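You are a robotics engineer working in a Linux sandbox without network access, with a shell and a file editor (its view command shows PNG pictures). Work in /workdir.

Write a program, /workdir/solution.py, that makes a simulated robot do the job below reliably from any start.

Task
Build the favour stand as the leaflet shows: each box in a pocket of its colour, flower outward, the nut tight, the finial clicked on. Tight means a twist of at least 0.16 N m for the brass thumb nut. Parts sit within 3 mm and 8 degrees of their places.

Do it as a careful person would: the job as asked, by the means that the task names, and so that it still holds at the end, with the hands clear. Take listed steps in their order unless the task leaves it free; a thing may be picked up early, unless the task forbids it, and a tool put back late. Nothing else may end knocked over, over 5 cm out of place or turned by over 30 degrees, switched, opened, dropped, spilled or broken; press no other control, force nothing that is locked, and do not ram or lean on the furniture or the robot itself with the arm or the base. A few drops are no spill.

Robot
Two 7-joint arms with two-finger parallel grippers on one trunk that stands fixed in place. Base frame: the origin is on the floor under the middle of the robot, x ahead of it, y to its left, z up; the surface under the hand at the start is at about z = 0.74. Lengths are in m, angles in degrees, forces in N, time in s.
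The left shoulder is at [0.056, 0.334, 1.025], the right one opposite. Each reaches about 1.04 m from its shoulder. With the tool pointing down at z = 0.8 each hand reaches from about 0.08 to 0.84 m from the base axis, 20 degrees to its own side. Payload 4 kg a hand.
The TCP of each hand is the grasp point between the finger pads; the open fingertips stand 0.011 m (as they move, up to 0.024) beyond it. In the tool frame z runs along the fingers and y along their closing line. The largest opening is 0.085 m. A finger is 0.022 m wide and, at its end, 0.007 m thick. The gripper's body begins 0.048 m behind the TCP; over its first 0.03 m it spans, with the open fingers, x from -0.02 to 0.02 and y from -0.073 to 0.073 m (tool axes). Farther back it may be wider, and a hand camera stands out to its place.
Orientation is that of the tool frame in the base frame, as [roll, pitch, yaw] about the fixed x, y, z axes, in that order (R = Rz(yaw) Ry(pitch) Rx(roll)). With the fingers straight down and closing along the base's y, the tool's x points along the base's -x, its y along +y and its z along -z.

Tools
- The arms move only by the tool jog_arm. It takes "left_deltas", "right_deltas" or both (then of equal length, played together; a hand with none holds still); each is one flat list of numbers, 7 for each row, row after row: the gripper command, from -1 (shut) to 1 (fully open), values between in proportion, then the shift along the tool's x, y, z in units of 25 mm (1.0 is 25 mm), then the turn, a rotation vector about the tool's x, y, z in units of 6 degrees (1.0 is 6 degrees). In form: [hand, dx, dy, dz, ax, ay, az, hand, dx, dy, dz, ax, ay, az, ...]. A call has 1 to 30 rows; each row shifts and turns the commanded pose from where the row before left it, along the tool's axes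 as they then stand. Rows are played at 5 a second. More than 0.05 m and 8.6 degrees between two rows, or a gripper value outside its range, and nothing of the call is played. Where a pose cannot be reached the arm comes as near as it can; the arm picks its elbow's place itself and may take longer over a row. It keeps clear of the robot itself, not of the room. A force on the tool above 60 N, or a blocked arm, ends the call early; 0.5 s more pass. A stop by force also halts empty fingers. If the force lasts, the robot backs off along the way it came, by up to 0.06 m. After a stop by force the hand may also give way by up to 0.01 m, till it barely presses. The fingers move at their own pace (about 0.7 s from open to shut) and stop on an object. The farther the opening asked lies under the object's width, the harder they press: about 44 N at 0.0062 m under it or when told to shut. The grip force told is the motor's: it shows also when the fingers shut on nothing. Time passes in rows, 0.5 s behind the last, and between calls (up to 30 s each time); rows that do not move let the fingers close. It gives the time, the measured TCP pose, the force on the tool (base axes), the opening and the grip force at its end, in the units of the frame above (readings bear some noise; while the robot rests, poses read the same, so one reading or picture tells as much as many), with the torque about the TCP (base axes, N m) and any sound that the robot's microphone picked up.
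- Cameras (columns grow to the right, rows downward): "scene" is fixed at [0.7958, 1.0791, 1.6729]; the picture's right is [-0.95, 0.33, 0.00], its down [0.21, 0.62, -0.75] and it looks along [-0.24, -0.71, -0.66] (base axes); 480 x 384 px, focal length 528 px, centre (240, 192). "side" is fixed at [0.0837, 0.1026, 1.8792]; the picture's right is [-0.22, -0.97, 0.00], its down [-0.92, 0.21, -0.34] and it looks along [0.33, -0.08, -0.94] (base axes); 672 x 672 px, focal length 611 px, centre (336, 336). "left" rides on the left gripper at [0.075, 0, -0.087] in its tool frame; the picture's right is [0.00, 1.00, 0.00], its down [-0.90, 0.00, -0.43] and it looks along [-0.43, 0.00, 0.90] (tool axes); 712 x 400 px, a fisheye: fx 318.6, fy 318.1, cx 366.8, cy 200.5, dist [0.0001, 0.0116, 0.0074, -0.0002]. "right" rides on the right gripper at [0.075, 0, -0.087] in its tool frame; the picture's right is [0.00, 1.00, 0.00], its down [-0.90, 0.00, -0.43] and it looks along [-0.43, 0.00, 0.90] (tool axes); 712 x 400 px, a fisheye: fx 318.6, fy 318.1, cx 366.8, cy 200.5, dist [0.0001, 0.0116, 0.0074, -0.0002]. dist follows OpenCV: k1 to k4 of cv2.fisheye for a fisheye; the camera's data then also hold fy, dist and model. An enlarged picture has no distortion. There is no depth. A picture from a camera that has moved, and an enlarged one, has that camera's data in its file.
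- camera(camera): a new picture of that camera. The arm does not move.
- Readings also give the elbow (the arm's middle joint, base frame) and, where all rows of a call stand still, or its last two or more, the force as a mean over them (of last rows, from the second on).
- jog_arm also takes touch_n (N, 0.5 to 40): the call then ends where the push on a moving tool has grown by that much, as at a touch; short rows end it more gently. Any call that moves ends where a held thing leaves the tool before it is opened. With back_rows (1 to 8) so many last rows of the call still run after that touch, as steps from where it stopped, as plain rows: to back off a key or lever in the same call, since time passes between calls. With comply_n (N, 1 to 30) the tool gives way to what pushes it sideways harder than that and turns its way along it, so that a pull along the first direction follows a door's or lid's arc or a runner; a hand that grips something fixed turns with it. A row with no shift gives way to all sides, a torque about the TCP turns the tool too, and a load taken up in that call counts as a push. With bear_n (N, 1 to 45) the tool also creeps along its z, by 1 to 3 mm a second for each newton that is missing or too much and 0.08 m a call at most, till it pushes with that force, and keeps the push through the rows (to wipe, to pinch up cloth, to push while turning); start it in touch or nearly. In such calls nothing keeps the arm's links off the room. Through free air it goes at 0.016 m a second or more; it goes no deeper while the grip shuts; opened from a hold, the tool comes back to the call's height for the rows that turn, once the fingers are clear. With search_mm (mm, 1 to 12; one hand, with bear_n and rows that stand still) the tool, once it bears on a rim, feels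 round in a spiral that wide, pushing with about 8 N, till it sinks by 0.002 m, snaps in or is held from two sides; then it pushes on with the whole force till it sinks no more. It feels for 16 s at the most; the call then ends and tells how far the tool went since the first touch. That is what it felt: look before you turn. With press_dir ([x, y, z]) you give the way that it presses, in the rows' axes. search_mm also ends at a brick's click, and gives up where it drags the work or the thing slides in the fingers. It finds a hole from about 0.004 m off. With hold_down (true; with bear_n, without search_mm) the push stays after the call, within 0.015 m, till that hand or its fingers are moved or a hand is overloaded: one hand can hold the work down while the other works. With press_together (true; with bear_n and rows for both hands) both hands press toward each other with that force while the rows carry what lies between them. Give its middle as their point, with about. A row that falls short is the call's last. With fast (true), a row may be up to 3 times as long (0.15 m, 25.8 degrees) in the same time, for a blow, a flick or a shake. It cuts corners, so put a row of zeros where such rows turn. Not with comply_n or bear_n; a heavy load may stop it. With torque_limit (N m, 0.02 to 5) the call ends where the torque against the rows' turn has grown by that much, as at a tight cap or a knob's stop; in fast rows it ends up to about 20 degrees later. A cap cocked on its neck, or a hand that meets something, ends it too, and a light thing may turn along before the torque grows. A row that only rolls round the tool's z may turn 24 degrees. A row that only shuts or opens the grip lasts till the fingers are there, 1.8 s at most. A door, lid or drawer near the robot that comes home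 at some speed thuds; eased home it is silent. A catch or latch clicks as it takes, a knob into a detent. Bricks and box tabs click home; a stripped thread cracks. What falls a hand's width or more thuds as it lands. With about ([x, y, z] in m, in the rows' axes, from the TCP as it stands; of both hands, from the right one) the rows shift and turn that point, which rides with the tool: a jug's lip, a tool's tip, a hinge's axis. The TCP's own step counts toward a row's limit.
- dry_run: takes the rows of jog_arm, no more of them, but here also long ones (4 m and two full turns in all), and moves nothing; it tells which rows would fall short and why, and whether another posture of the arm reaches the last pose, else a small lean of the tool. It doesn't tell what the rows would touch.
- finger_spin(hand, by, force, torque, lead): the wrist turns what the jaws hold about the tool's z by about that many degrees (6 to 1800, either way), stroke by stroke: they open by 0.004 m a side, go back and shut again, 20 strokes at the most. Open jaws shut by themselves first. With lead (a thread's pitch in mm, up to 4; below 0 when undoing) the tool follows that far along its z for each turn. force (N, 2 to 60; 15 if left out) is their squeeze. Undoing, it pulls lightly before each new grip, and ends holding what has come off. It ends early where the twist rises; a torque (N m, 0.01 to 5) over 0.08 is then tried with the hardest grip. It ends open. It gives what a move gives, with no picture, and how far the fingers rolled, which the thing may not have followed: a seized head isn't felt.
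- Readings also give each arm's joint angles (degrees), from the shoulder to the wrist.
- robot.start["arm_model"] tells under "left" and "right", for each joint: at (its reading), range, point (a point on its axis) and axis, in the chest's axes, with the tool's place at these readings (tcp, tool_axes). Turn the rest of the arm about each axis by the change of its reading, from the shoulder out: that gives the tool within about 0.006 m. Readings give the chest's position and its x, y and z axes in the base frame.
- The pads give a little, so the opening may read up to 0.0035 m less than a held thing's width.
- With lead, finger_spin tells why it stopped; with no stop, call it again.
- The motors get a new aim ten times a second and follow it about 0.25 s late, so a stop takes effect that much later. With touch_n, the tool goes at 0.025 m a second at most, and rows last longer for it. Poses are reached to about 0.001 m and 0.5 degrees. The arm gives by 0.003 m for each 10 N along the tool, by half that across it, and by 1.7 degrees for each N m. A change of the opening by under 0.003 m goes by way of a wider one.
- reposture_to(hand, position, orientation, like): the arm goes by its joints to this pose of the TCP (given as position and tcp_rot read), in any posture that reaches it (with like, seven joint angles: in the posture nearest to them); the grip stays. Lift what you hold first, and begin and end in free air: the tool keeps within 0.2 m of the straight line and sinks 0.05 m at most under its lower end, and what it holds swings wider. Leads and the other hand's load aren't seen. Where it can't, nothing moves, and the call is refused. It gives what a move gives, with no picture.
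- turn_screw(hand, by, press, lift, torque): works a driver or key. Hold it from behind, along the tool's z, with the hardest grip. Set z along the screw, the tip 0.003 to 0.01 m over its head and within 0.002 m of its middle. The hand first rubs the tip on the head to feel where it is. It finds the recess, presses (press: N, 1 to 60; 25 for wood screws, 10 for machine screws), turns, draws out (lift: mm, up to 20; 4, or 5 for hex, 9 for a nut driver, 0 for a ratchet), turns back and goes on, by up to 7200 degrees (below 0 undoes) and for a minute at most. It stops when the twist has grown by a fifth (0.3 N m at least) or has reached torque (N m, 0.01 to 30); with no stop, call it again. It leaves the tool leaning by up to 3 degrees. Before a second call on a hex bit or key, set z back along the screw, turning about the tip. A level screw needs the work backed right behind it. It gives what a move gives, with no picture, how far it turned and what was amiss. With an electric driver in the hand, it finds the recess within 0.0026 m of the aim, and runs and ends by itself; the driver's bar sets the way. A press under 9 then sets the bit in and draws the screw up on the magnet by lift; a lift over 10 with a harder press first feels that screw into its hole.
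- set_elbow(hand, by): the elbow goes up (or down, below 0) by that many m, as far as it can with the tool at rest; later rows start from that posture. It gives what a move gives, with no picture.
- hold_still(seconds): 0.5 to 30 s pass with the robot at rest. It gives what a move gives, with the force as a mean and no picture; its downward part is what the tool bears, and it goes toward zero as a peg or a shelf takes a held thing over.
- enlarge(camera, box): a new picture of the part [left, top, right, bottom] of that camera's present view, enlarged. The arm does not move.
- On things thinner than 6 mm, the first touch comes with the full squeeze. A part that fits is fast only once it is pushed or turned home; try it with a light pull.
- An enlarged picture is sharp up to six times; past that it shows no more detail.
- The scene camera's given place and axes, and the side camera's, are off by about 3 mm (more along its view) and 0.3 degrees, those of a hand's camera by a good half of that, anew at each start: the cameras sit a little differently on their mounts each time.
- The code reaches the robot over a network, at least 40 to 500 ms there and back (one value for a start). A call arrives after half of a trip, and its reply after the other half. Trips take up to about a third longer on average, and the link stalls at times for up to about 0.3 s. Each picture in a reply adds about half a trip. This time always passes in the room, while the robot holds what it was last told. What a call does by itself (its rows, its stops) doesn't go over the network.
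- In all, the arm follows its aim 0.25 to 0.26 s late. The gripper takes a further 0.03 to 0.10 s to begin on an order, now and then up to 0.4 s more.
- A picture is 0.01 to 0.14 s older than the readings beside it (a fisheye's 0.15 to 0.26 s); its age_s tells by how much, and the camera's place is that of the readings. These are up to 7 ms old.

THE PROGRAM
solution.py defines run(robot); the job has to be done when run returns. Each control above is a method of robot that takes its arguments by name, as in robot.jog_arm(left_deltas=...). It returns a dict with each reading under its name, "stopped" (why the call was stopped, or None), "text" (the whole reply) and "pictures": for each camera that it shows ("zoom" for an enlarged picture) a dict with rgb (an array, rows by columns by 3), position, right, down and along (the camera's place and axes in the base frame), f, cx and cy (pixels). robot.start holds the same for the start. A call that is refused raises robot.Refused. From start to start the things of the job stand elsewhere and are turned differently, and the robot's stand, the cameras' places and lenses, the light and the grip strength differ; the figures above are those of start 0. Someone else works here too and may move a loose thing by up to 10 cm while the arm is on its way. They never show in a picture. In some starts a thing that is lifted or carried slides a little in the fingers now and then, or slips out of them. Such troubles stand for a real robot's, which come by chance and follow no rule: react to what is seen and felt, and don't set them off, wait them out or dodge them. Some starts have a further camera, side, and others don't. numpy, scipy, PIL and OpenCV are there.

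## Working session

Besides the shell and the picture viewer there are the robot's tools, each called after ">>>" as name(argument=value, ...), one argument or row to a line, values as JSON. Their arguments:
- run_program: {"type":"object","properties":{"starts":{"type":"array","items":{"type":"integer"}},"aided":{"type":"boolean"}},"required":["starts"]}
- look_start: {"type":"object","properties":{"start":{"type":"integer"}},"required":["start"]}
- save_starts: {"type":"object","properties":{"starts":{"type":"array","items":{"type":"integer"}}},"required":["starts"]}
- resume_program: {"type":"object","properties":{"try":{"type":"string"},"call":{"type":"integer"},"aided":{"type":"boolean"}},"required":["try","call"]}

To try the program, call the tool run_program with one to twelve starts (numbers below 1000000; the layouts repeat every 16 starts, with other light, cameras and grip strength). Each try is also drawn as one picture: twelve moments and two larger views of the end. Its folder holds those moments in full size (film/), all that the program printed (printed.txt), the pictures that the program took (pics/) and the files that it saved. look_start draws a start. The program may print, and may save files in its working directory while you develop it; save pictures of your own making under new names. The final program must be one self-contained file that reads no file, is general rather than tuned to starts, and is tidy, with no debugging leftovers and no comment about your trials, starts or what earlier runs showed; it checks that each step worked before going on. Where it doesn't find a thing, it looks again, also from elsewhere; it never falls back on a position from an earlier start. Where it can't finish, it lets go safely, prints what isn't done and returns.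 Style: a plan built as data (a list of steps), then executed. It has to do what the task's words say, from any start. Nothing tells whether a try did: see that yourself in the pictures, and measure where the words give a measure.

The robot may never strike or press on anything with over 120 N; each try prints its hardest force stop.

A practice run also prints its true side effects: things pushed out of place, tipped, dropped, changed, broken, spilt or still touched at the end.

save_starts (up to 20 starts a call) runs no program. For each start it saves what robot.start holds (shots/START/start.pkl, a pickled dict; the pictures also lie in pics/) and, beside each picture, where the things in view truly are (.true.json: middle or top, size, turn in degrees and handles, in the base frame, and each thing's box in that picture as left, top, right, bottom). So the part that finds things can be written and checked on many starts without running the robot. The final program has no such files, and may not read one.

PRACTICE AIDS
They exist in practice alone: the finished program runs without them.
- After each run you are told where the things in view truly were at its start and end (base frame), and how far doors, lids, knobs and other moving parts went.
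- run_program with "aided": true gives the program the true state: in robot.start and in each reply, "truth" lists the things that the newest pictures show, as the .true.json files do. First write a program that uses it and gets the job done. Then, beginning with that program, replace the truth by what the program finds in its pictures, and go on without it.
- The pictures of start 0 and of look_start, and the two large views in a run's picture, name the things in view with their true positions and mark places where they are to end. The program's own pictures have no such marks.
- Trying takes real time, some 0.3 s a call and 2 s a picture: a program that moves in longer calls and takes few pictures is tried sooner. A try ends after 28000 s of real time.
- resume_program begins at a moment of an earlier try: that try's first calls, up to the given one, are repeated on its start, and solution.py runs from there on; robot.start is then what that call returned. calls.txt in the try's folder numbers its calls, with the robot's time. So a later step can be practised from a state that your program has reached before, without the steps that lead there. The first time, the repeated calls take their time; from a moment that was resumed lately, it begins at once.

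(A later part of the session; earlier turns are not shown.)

```bash
cd /workdir; sed -n 312,335p src/60_job.py; cat src/40_arm.py src/50_planning.py
```

```text
        return fallback

    def choose(self, seating):
        """The next pick for a seating, with either its seat or a place on the board."""
        things = self.loose(seating.kind)
        if not things:
            raise Unfinished(f"no {seating.kind.name} was found")
        picks = {thing: self.picks(thing, thing.kind.grasps) for thing in things}
        astray = [thing for thing in things if norm(thing.middle[:2] - self.built(BASE)[0].middle[:2]) < 0.15]
        direct, wanted = [], {}
        for seat in self.free_seats(seating):
            endings = self.endings(seating, seat, *astray)
            wanted.update(endings)
            options = [(pick.cost + endings[pick.arm, id(pick.grasp)], pick, seat)
                       for thing in astray or things for pick in picks[thing]
                       if (pick.arm, id(pick.grasp)) in endings]
            if options:
                direct.append(min(options, key=lambda option: option[0]))
        if direct:  # the hardest seat first, while there is still a choice of parts
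            _, pick, seat = max(direct, key=lambda option: option[0])
            return pick, seat, True
        for thing in sorted(things, key=lambda thing: min([pick.cost for pick in picks[thing]] + [np.inf])):
            picks[thing] = picks[thing] or self.picks(thing, thing.kind.rough_grasps)
            relay = picks[thing] and wanted and self.plan_relay(thing, picks[thing], wanted)
# ---------------------------------------------------------------------------- the arms

UPPER_ARM, FOREARM, HAND = 0.4207, 0.3144, 0.3095
LIMB_RADIUS = 0.052
JOINT_SIGNS = {"left": np.array([-1, 1, 1, 1, 1, 1, 1]), "right": np.array([1, 1, -1, 1, -1, 1, -1])}
SWIVELS = np.arange(-45, 46, 15)  # of the elbow, about the line from the shoulder to the wrist


def ball_joint(rotations):
    """Both sets of z, y, z angles that give the rotations."""
    first = np.degrees(np.column_stack([np.arctan2(rotations[:, 1, 2], rotations[:, 0, 2]),
                                        np.arccos(rotations[:, 2, 2].clip(-1, 1)),
                                        np.arctan2(rotations[:, 2, 1], -rotations[:, 2, 0])]))
    return first, first * [1, -1, 1] + [180, 0, 180]


class Link:
    """The robot, with its latest readings."""

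    def __init__(self, robot):
        self.robot, self.readings = robot, dict(robot.start)

    def call(self, control, **arguments):
        reply = getattr(self.robot, control)(**arguments)
        self.readings.update(reply)
        return reply


class Arm:
    def __init__(self, link, name):
        self.link, self.name, self.side = link, name, 1 if name == "left" else -1
        start, model = link.readings, link.readings["arm_model"][name]
        chest = frame(start["chest position"], np.transpose(start["chest axes"]))
        self.zero, self.limits = np.array(model["at"]), np.array(model["range"])
        self.pivots, self.axes = apply(chest, model["point"]), unit(model["axis"] @ chest[:3, :3].T)
        self.tool = chest @ frame(model["tcp"], np.transpose(model["tool_axes"]))
        self.shoulder = np.append(self.pivots[0, :2], self.pivots[1, 2])
        self.opening = min(self.read("gripper_width"), OPEN)
        self.load, self.hold = None, None  # the thing in the hand, and its pose in the tool's frame
        self.parked = False
        self.camera = Camera()
        self.first_view = self.view(start["pictures"][name])
        self.lens = inv(self.pose) @ self.first_view.given

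    # -- state

    def read(self, name):
        return self.link.readings[f"{self.name}_{name}"]

    @property
    def pose(self):
        rotation = Rotation.from_euler("xyz", self.read("tcp_rot"), degrees=True)
        return frame(self.read("position"), rotation.as_matrix())

    @property
    def joints(self):
        return np.array(self.read("joint angles"))

    @property
    def width(self):
        return round(min(self.read("gripper_width"), OPEN), 3)

    @property
    def gripping(self):
        return self.read("gripper_force") > 2.5

    @property
    def skin(self):
        """Points on the hand and its load, in the tool's frame."""
        load = [apply(self.hold, self.load.kind.skin)] if self.load else []
        return np.vstack([hand_skin(self.width)] + load)

    @property
    def solids(self):
        """The room that it takes up."""
        pose = self.pose
        bends = [self.shoulder, self.read("elbow"), apply(pose, (0, 0, -HAND)), apply(pose, (0, 0, -0.1))]
        ball = LIMB_RADIUS * unit(np.array([c for c in itertools.product((-1, 0, 1), repeat=3) if any(c)]))
        limbs = [Solid(np.vstack([a + ball, b + ball])) for a, b in zip(bends, bends[1:])]
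        return limbs + [Solid(apply(pose, self.skin))]

    # -- kinematics

    def forward(self, joints):
        """The tool's poses and the elbow's places for rows of joint angles."""
        chain = [np.eye(4)]
        for pivot, axis, change in zip(self.pivots, self.axes, (np.array(joints) - self.zero).T):
            step = np.tile(np.eye(4), (len(change), 1, 1))
            step[:, :3, :3] = Rotation.from_rotvec(np.outer(change, axis), degrees=True).as_matrix()
            step[:, :3, 3] = pivot - step[:, :3, :3] @ pivot
            chain.append(chain[-1] @ step)
        return chain[-1] @ self.tool, (chain[3] @ [*self.pivots[3], 1])[:, :3]

    def postures(self, pose):
        """Joint angles that about reach a pose, with their elbows and how awkward they are."""
        span = apply(pose, (0, 0, -HAND)) - self.shoulder
        length, along = norm(span), unit(span)
        if not 0.26 < length < 0.726:
            return None
        up = unit([0, 0, 1] - along[2] * along)
        ahead = (UPPER_ARM ** 2 + length ** 2 - FOREARM ** 2) / (2 * length)
        swivels = np.radians(SWIVELS)[:, None]
        out = np.cos(swivels) * up + np.sin(swivels) * np.cross(up, along) * self.side
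        elbows = ahead * along + np.sqrt(UPPER_ARM ** 2 - ahead ** 2) * out
        upper, lower = unit(elbows), unit(span - elbows)
        hinge = unit(np.cross(upper, lower))
        upper_axes, lower_axes = (np.stack([np.cross(hinge, limb), hinge, limb], axis=2)
                                  for limb in (upper, lower))
        bend = np.full((len(SWIVELS), 1), angle(upper[0], lower[0]))
        wrists = ball_joint(lower_axes.transpose(0, 2, 1) @ pose[:3, :3] * [-1, -1, 1])
        joints = np.vstack([np.hstack([shoulder, bend, wrist])
                            for shoulder in ball_joint(upper_axes) for wrist in wrists])
        joints = ((joints + 180) % 360 - 180) * JOINT_SIGNS[self.name]
        slack = np.minimum(joints - self.limits[:, 0], self.limits[:, 1] - joints)
        cost = (np.tile(SWIVELS, 4) / 20) ** 2 + 6 * ramp(length, 0.68, 0.726) ** 2
        cost += 8 * (ramp(-slack, -18, -4) ** 2).sum(1) + 10 * ramp(-abs(joints[:, 5]), -30, -10) ** 2
        cost += 3 * ramp(abs(joints[:, [2, 4]]), 80, 140).sum(1)
        cost[(slack.min(1) < 4) | (abs(joints[:, 5]) < 10)] = np.inf
        return joints, np.tile(elbows, (4, 1)) + self.shoulder, cost

    def exact(self, joints, pose):
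        """The joint angles next to the given ones that reach the pose exactly."""
        for _ in range(4):
            poses = self.forward(joints + np.vstack([np.zeros(7), np.eye(7) * 0.1]))[0]
            errors = np.array([[*(pose[:3, 3] - near[:3, 3]) * 200, *rotation_between(near, pose)]
                               for near in poses])
            slope = (errors[0] - errors[1:]) / 0.1
            joints = joints + slope @ np.linalg.solve(slope.T @ slope + 1e-3 * np.eye(6), errors[0])
        return joints.clip(self.limits[:, 0] + 1, self.limits[:, 1] - 1)

    def limbs(self, poses, elbows):
        """The middles of balls of LIMB_RADIUS that fill the arm."""
        wrists, palms = (np.broadcast_to(poses[..., :3, 3] - back * poses[..., :3, 2], elbows.shape)
                         for back in (HAND, 0.13))
        return np.concatenate([np.linspace(0.6 * self.shoulder + 0.4 * elbows, elbows, 6, axis=1),
                               np.linspace(elbows, wrists, 7, axis=1),
                               np.linspace(wrists, palms, 5, axis=1)], axis=1)

    # -- motion

    def act(self, control, **arguments):
        """Runs a control, and notices if the load has gone."""
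        self.parked = False
        reply = self.link.call(control, **arguments)
        if self.load:
            self.load.pose = self.pose @ self.hold
            if not self.gripping:
                name, self.load = self.load.kind.name, None
                raise Surprise(f"the {name} has left the fingers")
        return reply

    def jog(self, rows, **guard):
        """Plays rows of a shift and a turn in the tool's axes; gives the last reply."""
        command = float(np.clip(2 * self.opening / OPEN - 1, -1, 1))
        rows = np.array(rows) / [0.025, 0.025, 0.025, 6, 6, 6]
        for first in range(0, len(rows), 30):
            deltas = [float(value) for row in rows[first:first + 30] for value in (command, *row)]
            reply = self.act("jog_arm", **{f"{self.name}_deltas": deltas}, **guard)
            if reply["stopped"]:
                break
        return reply

    def glide(self, pose, slow=0.0, **guard):
        """Moves in a straight line, over the last part of it slowly; gives the last reply."""
        start = self.pose
        move, spin = pose[:3, 3] - start[:3, 3], rotation_between(start, pose)
        length = max(norm(move), 1e-6)
        slow = min(slow, length)
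        quick = int(np.ceil(max((length - slow) / 0.02, norm(spin) / 5 * (slow < length))))
        shares = np.append(np.linspace(0, 1 - slow / length, quick + 1),
                           np.linspace(1 - slow / length, 1, int(np.ceil(slow / 0.002)) + 1)[1:])
        rows = []
        for done, more in zip(shares, np.diff(shares)):
            axes = start[:3, :3] @ Rotation.from_rotvec(spin * done, degrees=True).as_matrix()
            rows.append([*(move @ axes) * more, *spin * more])
        return self.jog(rows + [np.zeros(6)], **guard)

    def grip(self, opening):
        self.opening = opening
        self.jog(np.zeros((1, 6)))

    def torque(self):
        """The torque on the tool about the upright, as a mean."""
        return np.mean([self.act("hold_still", seconds=0.5)[f"{self.name}_ft_torque"][2] for _ in range(2)])

    def swing(self, joints, pose=None):
        """Goes straight in joint space, in parts that the robot is sure to accept."""
        path = np.linspace(self.joints, joints, 9)
        poses = self.forward(path)[0]
        places = poses[:, :3, 3]
        bulge = norm(places - np.linspace(places[0], places[-1], 9), axis=1).max()
        if bulge > 0.12 or places[:, 2].min() < places[[0, -1], 2].min() - 0.03:
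            self.swing(path[4])
            self.swing(joints, pose)
            return
        pose = poses[-1] if pose is None else pose
        orientation = Rotation.from_matrix(pose[:3, :3]).as_euler("xyz", degrees=True)
        try:
            stopped = self.act("reposture_to", hand=self.name, position=pose[:3, 3].tolist(),
                               orientation=orientation.tolist(), like=joints.tolist())["stopped"]
        except self.link.robot.Refused:
            stopped = any(self.glide(on)["stopped"] for on in (*poses[1:-1], pose))
        if stopped or norm(self.pose[:3, 3] - pose[:3, 3]) > 0.01:
            raise Surprise(f"the {self.name} arm was stopped on its way")

    # -- pictures

    def view(self, picture):
        return View(picture, self.camera, [solid.at(self.pose) for solid in fingers(self.width)])

    def look(self, centre=None, radius=None):
        """A new picture: the whole view, or enlarged round a point."""
        if centre is None:
            return self.view(self.link.call("camera", camera=self.name)["pictures"][self.name])
        wide = self.first_view
        seen_at_first = apply(wide.pose @ inv(self.pose @ self.lens), centre)
        half = min(radius / wide.pixel_size(seen_at_first), wide.size[1] / 2 - 1)
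        middle = wide.project(seen_at_first).clip(half, wide.size - half)
        box = np.append(middle - half, middle + half).clip(0, np.tile(wide.size, 2)).tolist()
        return self.view(self.link.call("enlarge", camera=self.name, box=box)["pictures"]["zoom"])


# ---------------------------------------------------------------------------- planning

BACK_OFF = shift(z=-0.06)  # along the tool, before a grasp and after letting go
Reach = namedtuple("Reach", "cost pose joints")


def gaps(points, solids, within=0.04):
    """For sets of points (sets, points, 3): how far each set keeps from each solid, up to a limit."""
    middles = (points.min(1) + points.max(1)) / 2
    radii = norm(points - middles[:, None], axis=2).max(1)
    found = np.full((len(points), len(solids)), within)
    for index, solid in enumerate(solids):
        near = solid.distance(middles) < radii + within
        if near.any():
            found[near, index] = solid.distance(points[near]).min(1).clip(max=within)
    return found


def placed(poses, points):
    return points @ poses[:, :3, :3].transpose(0, 2, 1) + poses[:, None, :3, 3]


def crowding(room, least, ample):
    """The cost of having only so much room to each solid."""
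    return np.where(room.min(1) < least, np.inf, 10 * (ramp(-room, -ample, -least) ** 2).sum(1))


def reach(arm, poses, opening, solids, near=None):
    """The best posture in which to arrive at the first pose and glide through the others."""
    options = [arm.postures(pose) for pose in poses]
    if not all(options):
        return None
    joints, elbows, costs = map(np.array, zip(*options))
    cost = np.where(abs(joints - joints[0]).max(axis=(0, 2)) < 50, costs.max(0), np.inf)
    if cost.min() == np.inf:
        return None
    cost += crowding(gaps(placed(np.array(poses), hand_skin(opening)), solids), 0.0015, 0.012).max()
    if cost.min() == np.inf:
        return None
    limbs = np.hstack([arm.limbs(pose, own[:len(SWIVELS)]) for pose, own in zip(poses, elbows)])
    cost += np.tile(crowding(gaps(limbs, solids, 0.12) - LIMB_RADIUS, 0.012, 0.06), 4)
    cost += abs(joints[0] - (arm.joints if near is None else near)).max(1) / 60
    best = cost.argmin()
    return Reach(cost[best], poses[0], joints[0, best]) if cost[best] < np.inf else None


def cheapest(options):
    return min(filter(None, options), key=lambda option: option.cost, default=None)


def detours(arm, goal):
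    """Postures above the way from the present one to the goal."""
    anchors = np.linspace(arm.joints, goal, 3)
    for anchor, pose in zip(anchors, arm.forward(anchors)[0]):
        homeward = unit((arm.shoulder - pose[:3, 3]) * [1, 1, 0])
        for rise, pull in itertools.product((0.05, 0.12, 0.2), (0, 0.07, 0.18)):
            above = frame(homeward * pull + [0, 0, rise]) @ pose
            options = arm.postures(above)
            if options and options[2].min() < np.inf:
                joints, _, cost = options
                yield joints[np.argmin(cost + abs(joints - anchor).max(1) / 10)]


def route(arm, goal, solids):
    """Postures through which the arm gets to the goal with room to spare; the goal comes last."""
    skin, stops = arm.skin, [arm.joints, goal, *detours(arm, goal)]

    def room_along(path):
        poses, elbows = arm.forward(path)
        hand = gaps(placed(poses, skin), solids).min(1)
        limbs = gaps(arm.limbs(poses, elbows), solids, 0.1).min(1) - LIMB_RADIUS
        return poses[:, :3, 3], np.minimum(hand, limbs)

    ends, room_at_ends = room_along(stops[:2])

    @lru_cache(maxsize=None)
    def is_free(a, b, margin):
        sweep = abs(stops[a] - stops[b]) @ [1, 1, 0.7, 0.7, 0.4, 0.4, 0.15]
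        places, room = room_along(np.linspace(stops[a], stops[b], int(sweep / 2) + 3))
        eased = room_at_ends - 0.4 * abs(room_at_ends) + 0.15 * norm(places[:, None] - ends, axis=2)
        return np.all(room >= np.minimum(margin, eased.min(1)))

    def seconds(way):
        return sum(1 + abs(stops[a] - stops[b]).max() / 20 for a, b in zip(way, way[1:]))

    ways = sorted(((0, *between, 1) for count in range(3)
                   for between in itertools.permutations(range(2, len(stops)), count)), key=seconds)
    for margin, way in itertools.product((0.025, 0.01), ways):
        legs = list(zip(way, way[1:]))
        if all(is_free(a, b, margin) for a, b in [legs[0], legs[-1], *legs[1:-1]]):
            return [stops[index] for index in way[1:]]
    raise Surprise(f"the {arm.name} arm has no free way")


# A pick turns the thing's frame by a symmetry, then grasps it with the fingers opened so far.
Pick = namedtuple("Pick", "cost arm thing symmetry grasp opening reach")
Place = namedtuple("Place", "cost target reach")


def plan_pick(arm, thing, grasp, solids):
    kind, options = thing.kind, []
    for flip, yaw in itertools.product(kind.flips, kind.turns):
        tool = thing.pose @ flip @ yaw @ grasp.pose
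        if tool[2, 2] > -0.3:
            continue
        for spare, cost in ((0.016, 0), (0.008, 5)):
            opening = round(grasp.width + spare, 3)
            way = reach(arm, [tool @ BACK_OFF, tool, shift(z=0.06) @ tool], opening, solids)
            if way:
                options.append(Pick(way.cost + cost + grasp.cost, arm, thing, flip @ yaw, grasp, opening, way))
                if way.cost < 5:
                    break
    return cheapest(options)


def plan_place(arm, hold, width, targets, rise, solids):
    """The best of the targets on which to set down, from rise above it, a part held like this."""
    options = []
    for target in targets:
        tool = target @ inv(hold)
        if tool[2, 2] < -0.3:
            poses = [shift(z=rise) @ tool, tool, shift(z=rise / 2) @ tool, tool @ BACK_OFF]
            way = reach(arm, poses, round(width + 0.01, 3), solids)
            options.append(way and Place(way.cost, target, way))
    return cheapest(options)
```

```bash
cd /workdir; cat src/30_vision.py src/35_finding.py
```

```text
# ---------------------------------------------------------------------------- pictures

TABLE_TOP, BOARD_TOP = 0.74, 0.748
BOARD_HALF = np.array([0.158, 0.44])

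# How much a pixel has each colour, from its brightness and its red and blue relative to white.
COLOURS = {
    "blue": lambda light, red, blue: ramp(blue - 0.5 * red.clip(min=0), 0.04, 0.21),
    "mint": lambda light, red, blue: ramp(-red - blue.clip(min=0), 0.02, 0.16),
    "pink": lambda light, red, blue: ramp(np.minimum(red + blue, 1.3 * red), 0.08, 0.3),
    "board": lambda light, red, blue: ramp(-blue, 0.04, 0.12),
    "wood": lambda light, red, blue: ramp(-blue, 0.18, 0.29),
    "brass": lambda light, red, blue: ramp(-blue, 0.35, 0.8),
    "dark": lambda light, red, blue: -2 * light,
}


class Camera:
    """What has been learnt about a hand camera."""

    def __init__(self):
        self.mount = np.eye(4)   # its true pose in its given pose
        self.white = np.zeros(2)


class View:
    """A picture, with the parts of the robot that stand in its way."""

    def __init__(self, picture, camera, screen):
        self.picture, self.camera, self.screen = picture, camera, screen
        u, _, v = np.linalg.svd(np.column_stack([picture[a] for a in ("right", "down", "along")]))
        self.given = frame(picture["position"], u @ v)
        self.tone = np.log(cv2.GaussianBlur(picture["rgb"].astype(np.float32), (0, 0), 0.6) + 8)
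        self.tint = cv2.GaussianBlur(self.tone[..., ::2] - self.tone[..., 1:2], (0, 0), 0.6)
        self.size = np.array(self.tone.shape[1::-1])
        self.masks = {}

    @property
    def pose(self):
        return self.given @ self.camera.mount

    @property
    def eye(self):
        return self.pose[:3, 3]

    def pixel_size(self, point):
        return norm(point - self.eye) / self.picture["f"]

    def project(self, points):
        picture, pose = self.picture, self.pose
        local = (points - pose[:3, 3]) @ pose[:3, :3]
        if picture.get("model") == "fisheye":
            radius = np.hypot(local[..., 0], local[..., 1]) + 1e-9
            off_axis = np.arctan2(radius, local[..., 2])
            bent = off_axis * np.polyval([*picture["dist"][::-1], 1], off_axis ** 2)
            scale = np.where(off_axis < 1.08, bent, 9) / radius
        else:
            scale = 1 / np.maximum(local[..., 2], 1e-4)
        focal = np.array([picture["f"], picture.get("fy", picture["f"])])
        return local[..., :2] * scale[..., None] * focal + [picture["cx"] - 0.5, picture["cy"] - 0.5]

    def mask(self, colour):
        if colour not in self.masks:
            red, blue = np.moveaxis(self.tint - self.camera.white, -1, 0)
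            red = np.where(self.tone[..., 0] > 5.43, red.clip(min=0), red)  # where it is clipped
            self.masks[colour] = COLOURS[colour](self.tone[..., 1], red, blue).astype(np.float32)
        return self.masks[colour]

    def sees(self, points, solids=()):
        """Which points are in the picture, and neither behind the robot nor behind the solids."""
        pixels, eye = self.project(points), self.eye
        seen = np.all((pixels > 2) & (pixels < self.size - 3), axis=-1)
        middle = points.mean(0)
        ray, spread = unit(middle - eye), norm(points - middle, axis=1).max() + 0.003
        for solid in (*self.screen, *solids):
            offset = solid.centre - eye
            if offset @ offset - (offset @ ray) ** 2 < (solid.radius + spread) ** 2:
                seen &= ~solid.hides(eye, points, 0.0012)
        return seen

    def paint(self, solids, grow):
        """A picture that is 1 where the solids are, grown by so many pixels."""
        image = np.zeros(self.tone.shape[:2], np.uint8)
        for solid in solids:
            pixels = self.project(solid.corners if solid.radius < 0.04 else solid.skin(0.03))
            pixels = pixels[np.all(abs(pixels - self.size / 2) < self.size, axis=1)]
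            if len(pixels):
                cv2.fillConvexPoly(image, cv2.convexHull(pixels.round().astype(np.int32)), 1)
        return cv2.dilate(image, np.ones((2 * grow + 1,) * 2, np.uint8))

    @property
    def clear(self):
        """A picture that is 1 where the room is seen."""
        if "clear" not in self.masks:
            rows, columns = np.indices(self.tone.shape[:2])
            lit = np.hypot(columns - self.picture["cx"], rows - self.picture["cy"])
            free = (lit < 1.1 * self.picture["f"]) & (self.paint(self.screen, 2) == 0)
            self.masks["clear"] = free.astype(np.float32)
        return self.masks["clear"]


def sample(image, pixels):
    """The image at an array (rows, columns, 2) of pixel positions; 0 outside."""
    return cv2.remap(image, pixels.astype(np.float32), None, cv2.INTER_LINEAR)


def grid(xs, ys, z):
    return np.stack(np.broadcast_arrays(xs[:, None], ys[None, :], z), axis=-1)


def balance_white(views):
    """Sets a camera's white from the table: the commonest tint there that is not far from grey."""
    points = grid(np.arange(0.3, 0.9, 0.005), np.arange(-0.55, 0.55, 0.005), TABLE_TOP)
    bins, counts = np.arange(-0.3025, 0.3, 0.005), 0.01
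    for view in views:
        pixels = view.project(points)
        tone = sample(view.tone, pixels)
        usable = (sample(view.clear, pixels) > 0.99) & (tone.min(-1) > 4.4) & (tone.max(-1) < 5.55)
        counts += np.histogram2d(*sample(view.tint, pixels)[usable].T, (bins, bins))[0]
        view.masks.clear()
    tints = grid(bins[1:], bins[1:], 0)[..., :2] - 0.0025
    likely = cv2.GaussianBlur(counts, (0, 0), 3) * np.exp(-0.5 * (norm(tints, axis=2) / 0.1) ** 2)
    views[0].camera.white = tints[np.unravel_index(likely.argmax(), likely.shape)]


# ---------------------------------------------------------------------------- fitting models

STEP = -np.arange(-4, 5) * np.exp(-np.arange(-4, 5) ** 2 / 8)
STEP /= STEP[STEP > 0].sum()

# For each point of a model's edges: the normal, how far along it the picture has that edge,
# how distinct it is there, and the size of a pixel.
Matches = namedtuple("Matches", "points normals offsets contrast pixel")


def match_edges(thing, view, solids, reach):
    """Looks for the edges of a thing within reach of where they should be."""
    eye, rotation = view.eye, thing.pose[:3, :3]
    edges = thing.kind.edges(apply(inv(thing.pose), eye))
    colours = np.concatenate([[group.colour] * len(group.points) for group in edges])
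    points, tangents, outward = (np.vstack([group[i] for group in edges]) @ rotation.T
                                 for i in (1, 2, 3))
    points += thing.pose[:3, 3]
    seen = view.sees(points, solids)
    if seen.sum() < 4:
        return None
    colours, points = colours[seen], points[seen]
    normals = unit(np.cross(tangents[seen], points - eye))
    normals *= np.sign(np.sum(normals * outward[seen], axis=1))[:, None]
    pixel = view.pixel_size(thing.middle)
    reach = max(reach, 2 * pixel)
    offsets = np.arange(-16, 17) * max(reach / 8, 0.5 * pixel)
    start = view.project(points)
    rate = (view.project(points + 1e-4 * normals) - start) / 1e-4
    pixels = start[:, None] + offsets[:, None] * rate[:, None]

    def steps(profiles):
        return np.lib.stride_tricks.sliding_window_view(profiles, len(STEP), axis=1) @ STEP

    profiles = np.zeros(pixels.shape[:2])
    for colour in set(colours):
        profiles[colours == colour] = sample(view.mask(colour), pixels[colours == colour])
    change = norm(steps(sample(view.tone, pixels)), axis=2)
    strength = np.tanh(steps(profiles).clip(min=0)) + 0.5 * change / (change + 0.3)
    offsets, rows = offsets[4:-4], np.arange(len(points))
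    best = np.argmax((strength * np.exp(-0.5 * (offsets / reach) ** 2))[:, 1:-1], axis=1) + 1
    before, peak, after = (strength[rows, best + i] for i in (-1, 0, 1))
    between = np.clip((after - before) / np.maximum(4 * peak - 2 * before - 2 * after, 1e-6), -1, 1)
    return Matches(points, normals, offsets[best] + between * (offsets[1] - offsets[0]), peak,
                   np.full(len(points), pixel))


def slopes(matches, axes):
    """How the edge points move along their normals with a small twist in the given axes."""
    normals = matches.normals @ axes[:3, :3]
    return np.hstack([normals, np.cross(apply(inv(axes), matches.points), normals)])


def weights(matches, reach):
    noise = np.hypot(0.8 * matches.pixel, 0.0002)
    misfit = matches.offsets / np.maximum(noise, reach / 2.5)
    return ramp(matches.contrast, 0.1, 0.7) / (1 + misfit ** 2) ** 2 / noise ** 2


def support(matches):
    """The share of the edge points that the pictures confirm, weighted by how well they show."""
    close = abs(matches.offsets) < np.hypot(1.2 * matches.pixel, 0.0007)
    return np.average(close * ramp(matches.contrast, 0.15, 0.45), weights=1 / matches.pixel)


def stiffness(shifts, turns):
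    return 1 / np.array([*shifts, *np.radians(turns)]) ** 2


# The rigid motion that was found, how well the pictures then agree, and from how many edge points.
Fit = namedtuple("Fit", "motion support count")
COARSE, FINE = (0.008, 0.005, 0.003, 0.002, 0.001), (0.003, 0.002, 0.001, 0.0006)


def fit(things, views, others, axes, shifts, turns, reaches=COARSE):
    """Moves things, as one body, till their edges lie on those in the pictures.

    shifts and turns tell how far off the things are expected to be, along and about the axes.
    """
    prior = np.append(stiffness(shifts, turns), 1 / 0.3 ** 2)
    step, motion, matches = np.zeros(7), np.eye(4), None
    solids = [solid for thing in others for solid in thing.solids]
    for reach in (*reaches, reaches[-1]):
        moved = [Thing(thing.kind, motion @ thing.pose) for thing in things]
        found = []
        for thing in moved:
            # A plate's own rod or hub hides some of its pockets.
            hiding = solids + (thing.solids[1:] if isinstance(thing.kind, Plate) else [])
            hiding += [solid for other in moved if other is not thing for solid in other.solids]
            found += filter(None, (match_edges(thing, view, hiding, reach) for view in views))
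        if not found:
            return Fit(np.eye(4), 0.0, 0)
        matches = Matches(*map(np.concatenate, zip(*found)))
        # The last unknown is how many pixels all edges seem to lie outside their true places.
        jacobian = np.column_stack([slopes(matches, axes), matches.pixel])
        matches = matches._replace(offsets=matches.offsets - step[6] * matches.pixel)
        for scale in (2.5, 1):
            weighted = jacobian.T * weights(matches, reach * scale)
            change = np.linalg.solve(weighted @ jacobian + np.diag(prior),
                                     weighted @ matches.offsets - prior * step)
            matches = matches._replace(offsets=matches.offsets - jacobian @ change)
            step += change
        motion = axes @ twist(step) @ inv(axes)
    return Fit(motion, support(matches), len(matches.points))


def calibrate(base, views, others):
    """Finds the base and the true mounts of the cameras together, from views all round it."""
    cameras = list({view.camera: None for view in views})
    prior = np.concatenate([stiffness([0.01, 0.01, 0.0005], [0.05, 0.05, 5])]
                           + [stiffness([0.0015] * 3, [0.15] * 3)] * len(cameras))
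    solids = [solid for thing in others for solid in thing.solids]
    axes, mounts, step = base.pose, [camera.mount for camera in cameras], np.zeros(len(prior))
    for reach in (0.005, 0.003, *FINE):
        normal, gradient = np.diag(prior), -prior * step
        for view in views:
            matches = match_edges(base, view, solids + base.solids[1:], reach)
            if matches:
                jacobian = np.zeros((len(matches.points), len(prior)))
                first = 6 + 6 * cameras.index(view.camera)
                jacobian[:, :6] = slopes(matches, axes)
                jacobian[:, first:first + 6] = -slopes(matches, view.pose)
                weighted = jacobian.T * weights(matches, reach)
                normal += weighted @ jacobian
                gradient += weighted @ matches.offsets
        step += np.linalg.solve(normal, gradient)
        base.pose = axes @ twist(step)
        for camera, mount, own in zip(cameras, mounts, step[6:].reshape(-1, 6)):
            camera.mount = mount @ twist(own)


# ---------------------------------------------------------------------------- finding things

CELL = 0.004
XS, YS = np.arange(0.12, 1.0, CELL), np.arange(-0.9, 0.8, CELL)
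LEAFLET_LEAN = 0.555  # how far the leaflet leans back for its height


def evidence(view, colour, known):
    """For each pixel: how much it has the colour (-1 to 1), and whether it counts at all.

    Pixels that known things explain, or may hide, do not count.
    """
    alike = [solid.at(thing.pose) for thing in known
             for own, solid in thing.kind.patches if own == colour]
    tall = [solid for thing in known if not isinstance(thing.kind, Plate) for solid in thing.solids]
    mask = view.mask(colour)
    counts = view.clear * (1 - view.paint(alike, 2)) * (1 - view.paint(tall, 1) * (mask < 0.5))
    return np.dstack([(2 * mask - 1) * counts, counts]).astype(np.float32)


def plan_view(views, images, z):
    """The evidence of all views together, on a level plane."""
    points = grid(XS, YS, z)
    total = sum(sample(image, view.project(points)) for view, image in zip(views, images))
    return total[..., 0] / (total[..., 1] + 0.5)


def stencil(polygons, radius):
    """Polygons drawn around the middle of a square of cells."""
    middle = int(radius / CELL) + 1
    image = np.zeros((2 * middle + 1,) * 2, np.float32)
    for corners in polygons:
        cells = np.round((corners[:, 1::-1] / CELL + middle) * 16).astype(np.int32)
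        cv2.fillConvexPoly(image, cv2.convexHull(cells), 1.0, shift=4)
    return image


def best_place(responses):
    """The position and yaw at which a dict of plan views, one for each yaw, is highest."""
    yaw = max(responses, key=lambda key: responses[key].max())
    row, column = np.unravel_index(responses[yaw].argmax(), responses[yaw].shape)
    return shift(XS[row], YS[column]) @ turn("z", yaw)


def correlate(image, kernel):
    return cv2.filter2D(image, -1, kernel, borderType=cv2.BORDER_CONSTANT)


def find_board(views):
    """The middle of the board: a pale wooden rectangle with white all round it."""
    seen = plan_view(views, [evidence(view, "board", []) for view in views], BOARD_TOP)
    inner, edge, outer = (stencil([block(*np.outer(BOARD_HALF + grow, (-1, 1)), (0, 1)).corners], 0.48)
                          for grow in (-0.025, 0, 0.025))
    return best_place({0: correlate(seen, 2 * edge - inner - outer)})[:3, 3]


def find_leaflet(views, board):
    """The pose of the leaflet's lower edge: the leaning plane on which the views' print agrees."""
    prints = []
    for view in views:
        light = view.tone[..., 1]
        detail = cv2.GaussianBlur(light, (0, 0), 1.5) - cv2.GaussianBlur(light, (0, 0), 5)
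        prints.append(np.tanh(12 * detail) * cv2.erode(view.clear, np.ones((15, 15))))
    agreement = 0
    for height in np.arange(0.03, 0.2, 0.008):
        points = grid(XS + LEAFLET_LEAN * height, YS, TABLE_TOP + height)
        seen = np.array([sample(image, view.project(points)) for view, image in zip(views, prints)])
        agreement += seen.sum(0) ** 2 - (seen ** 2).sum(0)
    agreement *= (XS > board[0] + BOARD_HALF[0])[:, None] & (abs(YS - board[1]) < 0.66)
    edge = block((-0.002, 0.002), (-0.21, 0.21), (0, 1))
    return best_place({yaw: correlate(agreement, stencil([edge.at(turn("z", yaw)).corners], 0.22))
                       for yaw in range(-40, 41, 2)})


def refit(thing, views, others, shifts, turns, reaches=COARSE):
    """A copy of the thing, fitted to the views, and how well they support it."""
    result = fit([thing], views, others, frame(thing.middle), shifts, turns, reaches)
    return Thing(thing.kind, result.motion @ thing.pose), result.support * (result.count >= 10)


def find_plate(kind, views, known, heights):
    images = {colour: [evidence(view, colour, known) for view in views] for colour, _ in kind.patches}
    found = []
    for z in heights:
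        seen = {colour: plan_view(views, images[colour], z + kind.floor) + 1 for colour in images}
        responses = dict.fromkeys(range(0, 90, 5), 0)
        for yaw, colour in itertools.product(responses, seen):
            pockets = stencil([solid.at(turn("z", yaw)).corners
                               for own, solid in kind.patches if own == colour], 0.13)
            responses[yaw] += correlate(seen[colour], pockets - cv2.blur(pockets, (9, 9)))
        guess = Thing(kind, shift(z=z) @ best_place(responses))
        tilt = 0.05 if kind is BASE else 6
        found.append(refit(guess, views, known, (0.006, 0.006, tilt / 1000 + 0.0005), (tilt, tilt, 5)))
    plate, agreed = max(found, key=lambda pair: pair[1])
    return plate if agreed > (0.3 if kind is BASE else 0.65) else None


def leans(kind, tumbled):
    """The ways a kind may lean: as it rests, or any way at all."""
    sides = yaws(360 if kind.is_round else 45)
    anyhow = [turn("y", lean) @ side for lean in (30, 60, 90, 120, 150) for side in sides]
    return anyhow if tumbled else kind.rests


def guesses(kinds, centre, views, images, tumbled):
    """For each kind and lean, the pose near a point whose silhouettes cover the most of the colour."""
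    span = np.arange(-0.016, 0.017, 0.002)
    places = centre + np.array(list(itertools.product(span, span, 1.5 * span)))
    windows = []
    for view, image in zip(views, images):
        middle, pixel = view.project(centre), view.pixel_size(centre)
        half = int(0.08 / pixel)
        window = sample(image, middle + np.indices((2 * half + 1,) * 2).T - half)
        if window[half - 10:half + 11, half - 10:half + 11, 1].mean() > 0.4:
            windows.append((pixel, view, window[..., 0].copy(), view.project(places) - middle + half))
    windows = sorted(windows, key=lambda entry: entry[0])[:6]

    def best_cover(kind, attitude):
        cover, attitude = np.zeros(len(places), np.float32), attitude @ frame(-kind.middle)
        for pixel, view, window, spots in windows:
            reach = int(1.3 * kind.radius / pixel) + 1
            shape = np.zeros((2 * reach + 1,) * 2, np.float32)
            for solid in kind.solids:
                corners = view.project(np.vstack([centre, centre + apply(attitude, solid.corners)]))
                corners = np.round((corners[1:] - corners[0] + reach) * 16).astype(np.int32)
                cv2.fillConvexPoly(shape, cv2.convexHull(corners), 1.0, shift=4)
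            response = cv2.matchTemplate(window, shape, cv2.TM_CCORR)
            cover += sample(response, spots[None] - reach)[0] * pixel
        return cover.max(), Thing(kind, frame(places[cover.argmax()]) @ attitude)

    scored = [max((best_cover(kind, yaw @ lean)
                   for yaw in yaws(360 if kind.is_round and lean[2, 2] > 0.99 else 15)), key=itemgetter(0))
              for kind in kinds for lean in leans(kind, tumbled)]
    return [thing for cover, thing in sorted(scored, key=itemgetter(0), reverse=True) if cover > 0]


def colour_share(thing, views, others):
    """How much of what is seen of a thing has its colour; None if too little is seen."""
    solids = [solid for other in others for solid in other.solids]
    shares = []
    for view in views:
        solid = thing.kind.solids[-1].at(thing.pose)
        points = solid.centre + 0.7 * outline("", solid, view.eye).outward
        points = points[view.sees(points, solids)]
        if len(points):
            shares += list(sample(view.mask(thing.kind.colour), view.project(points)[None])[0])
    return np.mean(shares) if len(shares) >= 10 else None


def face_flower(box, views, others):
    """Turns a box's pose about if the views show its flower on the other slope."""
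    solids = [solid for other in others for solid in other.solids]
    score = 0
    for sign, face in ((1, box.pose @ Box.flower), (-1, box.pose @ turn("z", 180) @ Box.flower)):
        points = apply(face, np.vstack([circle(0.004, 0.002, 8), circle(0.014, 0, 8)]))
        for view in views:
            facing = unit(view.eye - face[:3, 3]) @ face[:3, 2]
            if facing > 0.15 and view.sees(points[:8], solids).all():
                colours = norm(sample(view.tint, view.project(points)[None])[0] - view.camera.white, axis=1)
                paleness = 1 - colours[:8].mean() / np.median(colours[8:])
                score += sign * np.clip(paleness - 0.3, -0.3, 0.3) * (facing / view.pixel_size(face[:3, 3])) ** 2
    if score < 0:
        box.pose = box.pose @ turn("z", 180)
    return score >= 0


def settle(thing, agreed, views, others):
    """The thing laid flat on the table or the board, if the views agree as well with that."""
    kind, up = thing.kind, thing.pose[2, :3]
    ups = [(flip @ yaw)[:3, :3] @ rest[2, :3]
           for rest, flip, yaw in itertools.product(kind.rests[:2], kind.flips, kind.turns)]
    resting = min(ups, key=lambda other: angle(up, other))
    level = Rotation.align_vectors([0, 0, 1], thing.pose[:3, :3] @ resting)[0].as_matrix()
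    pose = frame(thing.middle, level @ thing.pose[:3, :3]) @ frame(-kind.middle)
    lowest = apply(pose, kind.skin)[:, 2].min()
    top = min((TABLE_TOP, BOARD_TOP), key=lambda z: abs(z - lowest))
    if angle(up, resting) < 20 and abs(top - lowest) < 0.005:
        flat = refit(Thing(kind, shift(z=top - lowest) @ pose), views, others,
                     (0.004, 0.004, 0.0002), (0.05, 0.05, 8), FINE)
        if flat[1] > agreed - 0.04:
            return flat
    return thing, agreed


def identify(kinds, centre, views, images, known):
    """The loose thing of one of the kinds that lies at a point, and how sure that is."""
    best, agreed, merit = None, 0, 0
    for tumbled in (False, True):
        for guess in guesses(kinds, centre, views, images, tumbled)[:4]:
            thing, score = refit(guess, views, known, [0.006] * 3, [15] * 3)
            upright = abs(thing.pose[2, 2]) > 0.94
            if score + 0.04 * upright > merit:
                best, agreed, merit = thing, score, score + 0.04 * upright
        if best is None or agreed > 0.85:
            break
    if best is None or (colour_share(best, views, known) or 0) < 0.45:
        return None, 0
    return settle(best, agreed, views, known)


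def find_loose(wanted, views, known, area):
    """Looks for parts of one colour; wanted tells how many of each kind are to be found."""
    colour, found = next(iter(wanted)).colour, []
    heights = (0.748, 0.76, 0.775, 0.79, 0.81, 0.835, 0.86)
    images = [evidence(view, colour, known) for view in views]
    votes = np.dstack([cv2.GaussianBlur(plan_view(views, images, z), (0, 0), 1.8) for z in heights])
    peaks = np.argwhere((votes == maximum_filter(votes, (9, 9, 5))) & (votes > 0))
    for row, column, level in sorted(peaks, key=lambda peak: -votes[tuple(peak)])[:14]:
        centre = np.array([XS[row], YS[column], max(heights[level], 0.76)])
        if area.distance(centre) > 0 or any(norm(centre - thing.middle) < 0.025 for thing, _ in found):
            continue
        others = known + [thing for thing, _ in found]
        thing, agreed = identify(list(wanted), centre, views, images, others)
        if agreed > 0.6 and all(norm(thing.middle - other.middle) > 0.018 for other in others):
            found.append((thing, agreed))
            images = [evidence(view, colour, others + [thing]) for view in views]
    found.sort(key=lambda pair: -pair[1])
    return [thing for kind, count in wanted.items()
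            for thing in [thing for thing, _ in found if thing.kind is kind][:count]]


def find_parts(views, known, area):
    """All loose parts of the kit that are not among the known things."""
    things = list(known)
    if not any(thing.kind is TIER for thing in things):
        things += filter(None, [find_plate(TIER, views, things, (BOARD_TOP - 0.003, 0.77, 0.8, 0.835))])
    for colour in ("brass", "blue", "mint", "pink", "wood"):
        wanted = {kind: count - sum(thing.kind is kind for thing in things)
                  for kind, count in KIT.items() if kind.colour == colour}
        wanted = {kind: count for kind, count in wanted.items() if count}
        if wanted:
            things += find_loose(wanted, views, things, area)
    for thing in things[len(known):]:
        if isinstance(thing.kind, Box):
            face_flower(thing, views, [other for other in things if other is not thing])
    return things[len(known):]
```

```bash
cd /workdir; cat dev/hooks.py dev/data.py dev/lg dev/zm.py dev/build.sh dev/ed.py; ls runs/015_start1 | head -30
```

```text
# ======================= DEV HOOKS (practice only) =======================
import pickle as _pk, time as _time, traceback as _tb, sys as _sys
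_LOG = open('log.txt', 'w'); _N = [0]; _JOB = [None]
np.set_printoptions(precision=4, suppress=True, linewidth=200)
def log(*a):
    t = _JOB[0].link.readings['t'] if _JOB[0] else 0
    print(f'{t:.0f}', *a, file=_LOG, flush=True)
_print = print
def print(*a, **k):
    _print(*a, **k)
    if 'file' not in k: log('PRINT', *a)
def _r(x, n=1): return np.round(np.asarray(x, float), n).tolist()
def _state():
    j = _JOB[0]
    return dict(things=[(t.kind.name, t.pose.copy(), t.built) for t in j.things], board=j.board, room=[s.corners for s in j.room], twist=j.twist,
                arms={a.name: dict(mount=a.camera.mount, white=a.camera.white, hold=a.hold, opening=a.opening, parked=a.parked,
                                   load=j.things.index(a.load) if a.load in j.things else None) for a in j.arms})
_call = Link.call; _CALLS = [0]
def _call2(self, control, **kw):
    try: r = _call(self, control, **kw)
    except self.robot.Refused as e:
        log('REFUSED', control, e); raise
    _CALLS[0] += 1
    if control not in ('camera', 'enlarge'):
        h = kw.get('hand') or ('left' if 'left_deltas' in kw else 'right')
        if control == 'hold_still': h = next((a.name for a in _JOB[0].arms if not a.parked), h)
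        ex = {k: v for k, v in kw.items() if k in ('touch_n', 'bear_n', 'search_mm', 'torque_limit')}
        more = {k: v for k, v in r.items() if not k.startswith(('left', 'right', 'chest', 'stopped in')) and k not in ('t', 'text', 'pictures', 'truth', 'arm_model', 'stopped')}
        err = _r((np.array(r[h + '_position']) - kw['position']) * 1e3) if 'position' in kw else ''
        dq = int(abs(np.array(r[h + '_joint angles']) - kw['like']).max()) if 'like' in kw else ''
        log('   .', _CALLS[0], control[:4], h[0], len(kw.get(h + '_deltas', [])) // 7 or '', ex or '', r[h + '_position'], err, dq, [int(q) for q in r[h + '_joint angles']], 'F', r[h + '_contact_force'], 'Tz', r[h + '_ft_torque'][2], 'w', r[h + '_gripper_width'], r[h + '_gripper_force'], (r['stopped'] or '')[:90], more or '')
    self.last_reply = r
    return r
Link.call = _call2
_view = Arm.view
def _view2(self, picture):
    v = _view(self, picture); v.id = _N[0]
    tag = [f.name for f in _tb.extract_stack() if f.name in vars(Job)][-2:]
    z = dict(picture, hand=self.name, tcp=self.pose, tag='/'.join(tag), width=self.width, call=_CALLS[0],
             truth=getattr(self.link, 'last_reply', self.link.readings).get('truth'), state=_state() if _JOB[0] else None)
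    _pk.dump(z, open(f'z{_N[0]:03d}.pkl', 'wb')); _N[0] += 1
    log('   pic', v.id, z['tag'])
    return v
Arm.view = _view2
_init = Job.__init__
def _init2(self, robot):
    _init(self, robot); _JOB[0] = self
Job.__init__ = _init2
def _desc(t): return f'{t.kind.name}{_r(t.middle, 4)}t{angle(t.pose[:3, 2], [0, 0, 1]):.1f}y{np.degrees(np.arctan2(t.pose[1, 1], t.pose[0, 1])):.0f}'
_fit = fit; _QUIET = [0]
def fit(things, views, others, axes, shifts, turns, reaches=COARSE):
    r = _fit(things, views, others, axes, shifts, turns, reaches)
    if not _QUIET[0]:
        d = inv(axes) @ r.motion @ axes
        log('   fit', things[0].kind.name, len(things), [v.id for v in views], 'd', _r(d[:3, 3] * 1e3, 2), _r(rotation_between(np.eye(4), d)), 'sup', round(r.support, 2), r.count)
    return r
_fp = find_parts
def find_parts(*a):
    _QUIET[0] = 1; t0 = _time.process_time(); r = _fp(*a); _QUIET[0] = 0
    log('FOUND', len(r), f'cpu {_time.process_time() - t0:.1f}', ' '.join(_desc(t) for t in r)); return r
def _wrap(name, show=lambda self, a, r: ''):
    f = getattr(Job, name)
    def g(self, *a):
        t0 = _time.process_time(); r = f(self, *a); log(name.upper(), f'cpu {_time.process_time() - t0:.1f}', show(self, a, r)); return r
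    setattr(Job, name, g)
_wrap('choose', lambda s, a, r: f'{r[0].arm.name} {_desc(r[0].thing)} grasp {[id(g) for g in r[0].thing.kind.grasps+r[0].thing.kind.rough_grasps].index(id(r[0].grasp))} cost {r[0].cost:.1f} open {r[0].opening} -> {_r(r[1][:3, 3], 3)} {r[2]}')
_wrap('pick_up', lambda s, a, r: f'{r} {_desc(a[0].thing)}')
_wrap('seat_load', lambda s, a, r: f'{r}')
_wrap('lower', lambda s, a, r: f'{r} err {_r((a[0].load.pose - a[2])[:3, 3] * 1e3, 2)}')
_wrap('align', lambda s, a, r: f'{r} err {_r((a[0].load.pose - a[1])[:3, 3] * 1e3, 2)} {_r(rotation_between(a[0].load.pose, a[1]))}')
_wrap('confirm', lambda s, a, r: f'{_desc(a[1])} misfit {misfit(a[1], a[-1])[0] * 1e3:.1f} {misfit(a[1], a[-1])[1]:.1f}')
_wrap('set_aside')
_run = run
def run(robot):
    try: _run(robot)
    except Exception:
        log('CRASH', _tb.format_exc()); _print('CRASH', _tb.format_exc()[-400:])
    if _JOB[0]: log('END', ' '.join(_desc(t) for t in _JOB[0].things))
import sys,pickle,glob,time,json; sys.path.insert(0,'/workdir/dev')
from vz import *
for f in sorted(glob.glob('/workdir/src/[1-6]*.py')): exec(compile(open(f).read(),f,'exec'))
KINDS={k.name:k for k in KIT}
def zload(d,i): return pickle.load(open(f'/workdir/runs/{d}/z{i:03d}.pkl','rb'))
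def mkview(z,cams=None,i=0):
    h=z['hand']
    if cams is None:
        c=Camera(); c.mount=z['state']['arms'][h]['mount']; c.white=z['state']['arms'][h]['white']
    else: c=cams[h]
    v=View(z,c,[s.at(z['tcp']) for s in fingers(z['width'])]); v.tag=z['tag']; v.hand=h; v.id=i; return v
def state_things(z): return [Thing(KINDS[n],p,b) for n,p,b in z['state']['things']]
def load(d,cams=None,ids=None):
    cams=cams or {'left':Camera(),'right':Camera()}; V=[]; T={}
    for f in sorted(glob.glob(f'/workdir/runs/{d}/z*.pkl')):
        i=int(f[-7:-4])
        if ids is not None and i not in ids: continue
        z=pickle.load(open(f,'rb'))
        V.append(mkview(z,cams,i))
        for t in z.get('truth') or []: T[(t['name'],tuple(np.round(t['centre'],2)))]=t
    return V,list(T.values()),cams
def truth(layout):
    T={}
    for f in glob.glob(f'/workdir/shots/{layout}/pics/*.true.json')+glob.glob(f'/workdir/shots/{layout+16}/pics/*.true.json'):
        j=json.load(open(f))
        for t in (j if isinstance(j,list) else j['things']):
            if not any(o['name']==t['name'] and norm(np.subtract(o['centre'],t['centre']))<0.01 for o in T.values()): T[len(T)]=t
    return list(T.values())
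def survey_dir(n): return sorted(glob.glob(f'/workdir/runs/01[234]_start{n}'))[-1].split('/')[-1]
def prepared(n):
    """views of the first sweep, calibrated, with base and board"""
    V,T,cams=load(survey_dir(n),ids=range(18)); wide=[v for v in V if 'circle' not in v.tag][:12]; close=[v for v in V if 'circle' in v.tag]
    for h in cams: balance_white([v for v in wide if v.hand==h])
    board=find_board(wide); base=find_plate(BASE,wide,[],[BOARD_TOP]); base.built=True
    calibrate(base,wide+close,[])
    return wide,close,board,base,truth(n)
def kind_of(name):
    return next(k for k in KIT if all(w in name for w in k.name.split()))
def draw(v,things,im=None,col=(0,255,0),scale=1):
    im=cv2.resize(v.picture['rgb'],None,fx=scale,fy=scale,interpolation=cv2.INTER_CUBIC) if im is None else im
    for t in things:
        for e in t.kind.edges(apply(inv(t.pose),v.eye)):
            for p in (v.project(apply(t.pose,e.points))+0.5)*scale-0.5 if len(e.points) else []:
                if abs(p).max()<9999: cv2.circle(im,tuple((p*16).astype(int)),14,col,-1,cv2.LINE_AA,4)
        if isinstance(t.kind,Box):
            p=(v.project(apply(t.pose@Box.flower,[0,0,0.002]))+0.5)*scale
            if abs(p).max()<9999: cv2.circle(im,tuple(p.astype(int)),2,(255,0,0),-1)
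    return im
def compare(things,T,quiet=False):
    out=[]; used=set()
    for t in T:
        k=kind_of(t['name']); c=np.array(t['centre'])
        m=min([x for x in things if x.kind is k],key=lambda x:norm(x.middle-c),default=None)
        if m is None or norm(m.middle-c)>0.02: out.append(f'MISS {k.name} {c}'); continue
        used.add(id(m)); tilt=angle(m.pose[:3,2],[0,0,1]); e=(m.middle-c)*1e3; s=''
        if not isinstance(k,(Box,Plate)): tilt=min(tilt,180-tilt)
        if isinstance(k,Box): dy=(np.degrees(np.arctan2(m.pose[1,1],m.pose[0,1]))-t['yaw']+180)%360-180
        elif isinstance(k,Plate): dy=(np.degrees(np.arctan2(m.pose[1,0],m.pose[0,0]))-t['yaw']+45)%90-45
        else: dy=0
        lim=6 if t['tilt'] else 2.5
        if norm(e)>lim or abs(dy)>(8 if t['tilt'] else 4) or abs(tilt-t['tilt'])>4: out.append(f"{k.name}{c[:2]} e{e.round(1)} dyaw{dy:.0f} tilt{tilt:.0f}/{t['tilt']}")
    for x in things:
        if id(x) not in used: out.append(f"{x.kind.name} {x.middle.round(4)} t{angle(x.pose[:3,2],[0,0,1]):.0f}")
    return out
def quick(n):
    P=pickle.load(open('/workdir/tmp/prep.pkl','rb'))[n]; cams={}
    for h,(m,w) in P['cams'].items(): cams[h]=Camera(); cams[h].mount=m; cams[h].white=w
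    V,T,_=load(survey_dir(n),cams,ids=range(12))
    return V,P['board'],Thing(BASE,P['base'],True),truth(n)
#!/bin/bash
# lg RUN from to [v]: log lines between sim times; v = with calls
awk -v a=${2:-0} -v b=${3:-99999} '$1+0>=a && $1+0<=b' /workdir/runs/$1/log.txt | if [ -n "$4" ]; then grep -v ' pic '; else grep -vE '^[0-9]+ +(\.|pic) '; fi | sed -E 's/cpu [0-9.]+ //; s/, /,/g; s/ +/ /g' | cut -c1-${W:-170}
import pickle,sys,glob,numpy as np,cv2
from PIL import Image
def mont(ims,cols,size=None):
    if size: ims=[cv2.resize(i,(size,int(size*i.shape[0]/i.shape[1])),interpolation=cv2.INTER_AREA) for i in ims]
    H=max(i.shape[0] for i in ims);W=max(i.shape[1] for i in ims)
    ims=[np.pad(i,((0,H-i.shape[0]),(0,W-i.shape[1]),(0,0))) for i in ims]
    while len(ims)%cols: ims.append(np.zeros_like(ims[0]))
    return np.vstack([np.hstack(ims[i:i+cols]) for i in range(0,len(ims),cols)])
if __name__=='__main__':
    d=sys.argv[1]; cols=int(sys.argv[2]); size=int(sys.argv[3]); ims=[]
    for k in sys.argv[4:]:
        z=pickle.load(open(f'{d}/z{int(k):03d}.pkl','rb')); im=z['rgb'].copy()
        cv2.putText(im,f"{k} {z.get('tag','')}",(5,25),0,0.8,(255,0,0),2); ims.append(im)
    Image.fromarray(mont(ims,cols,size)).save('tmp/m.png')
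#!/bin/bash
# build.sh [dev [extra.py]]
cd /workdir; cat src/[0-9]*.py > solution.py
if [ "$1" = dev ]; then cat dev/hooks.py >> solution.py; [ -n "$2" ] && cat $2 >> solution.py; fi
python -c "import ast;ast.parse(open('solution.py').read())" && wc -l solution.py
def sub(f,a,b):
    f='/workdir/src/'+{'1':'10_frames','2':'20_parts','3':'30_vision','f':'35_finding','4':'40_arm','5':'50_planning','6':'60_job'}.get(f,f)+'.py'
    s=open(f).read(); assert s.count(a)==1,(f,s.count(a),a); open(f,'w').write(s.replace(a,b,1))
def between(f,a,b,new):
    f='/workdir/src/'+{'1':'10_frames','2':'20_parts','3':'30_vision','f':'35_finding','4':'40_arm','5':'50_planning','6':'60_job'}.get(f,f)+'.py'
    s=open(f).read(); assert s.count(a)==1,(f,s.count(a),a); i=s.index(a); j=s.index(b,i+1) if b else len(s); open(f,'w').write(s[:i]+new+s[j:])
calls.txt
film
film.png
log.txt
pics
printed.txt
solution.py
z000.pkl
z001.pkl
z002.pkl
z003.pkl
z004.pkl
z005.pkl
z006.pkl
z007.pkl
z008.pkl
z009.pkl
z010.pkl
z011.pkl
z012.pkl
z013.pkl
z014.pkl
z015.pkl
z016.pkl
z017.pkl
z018.pkl
z019.pkl
z020.pkl
z021.pkl
z022.pkl
```

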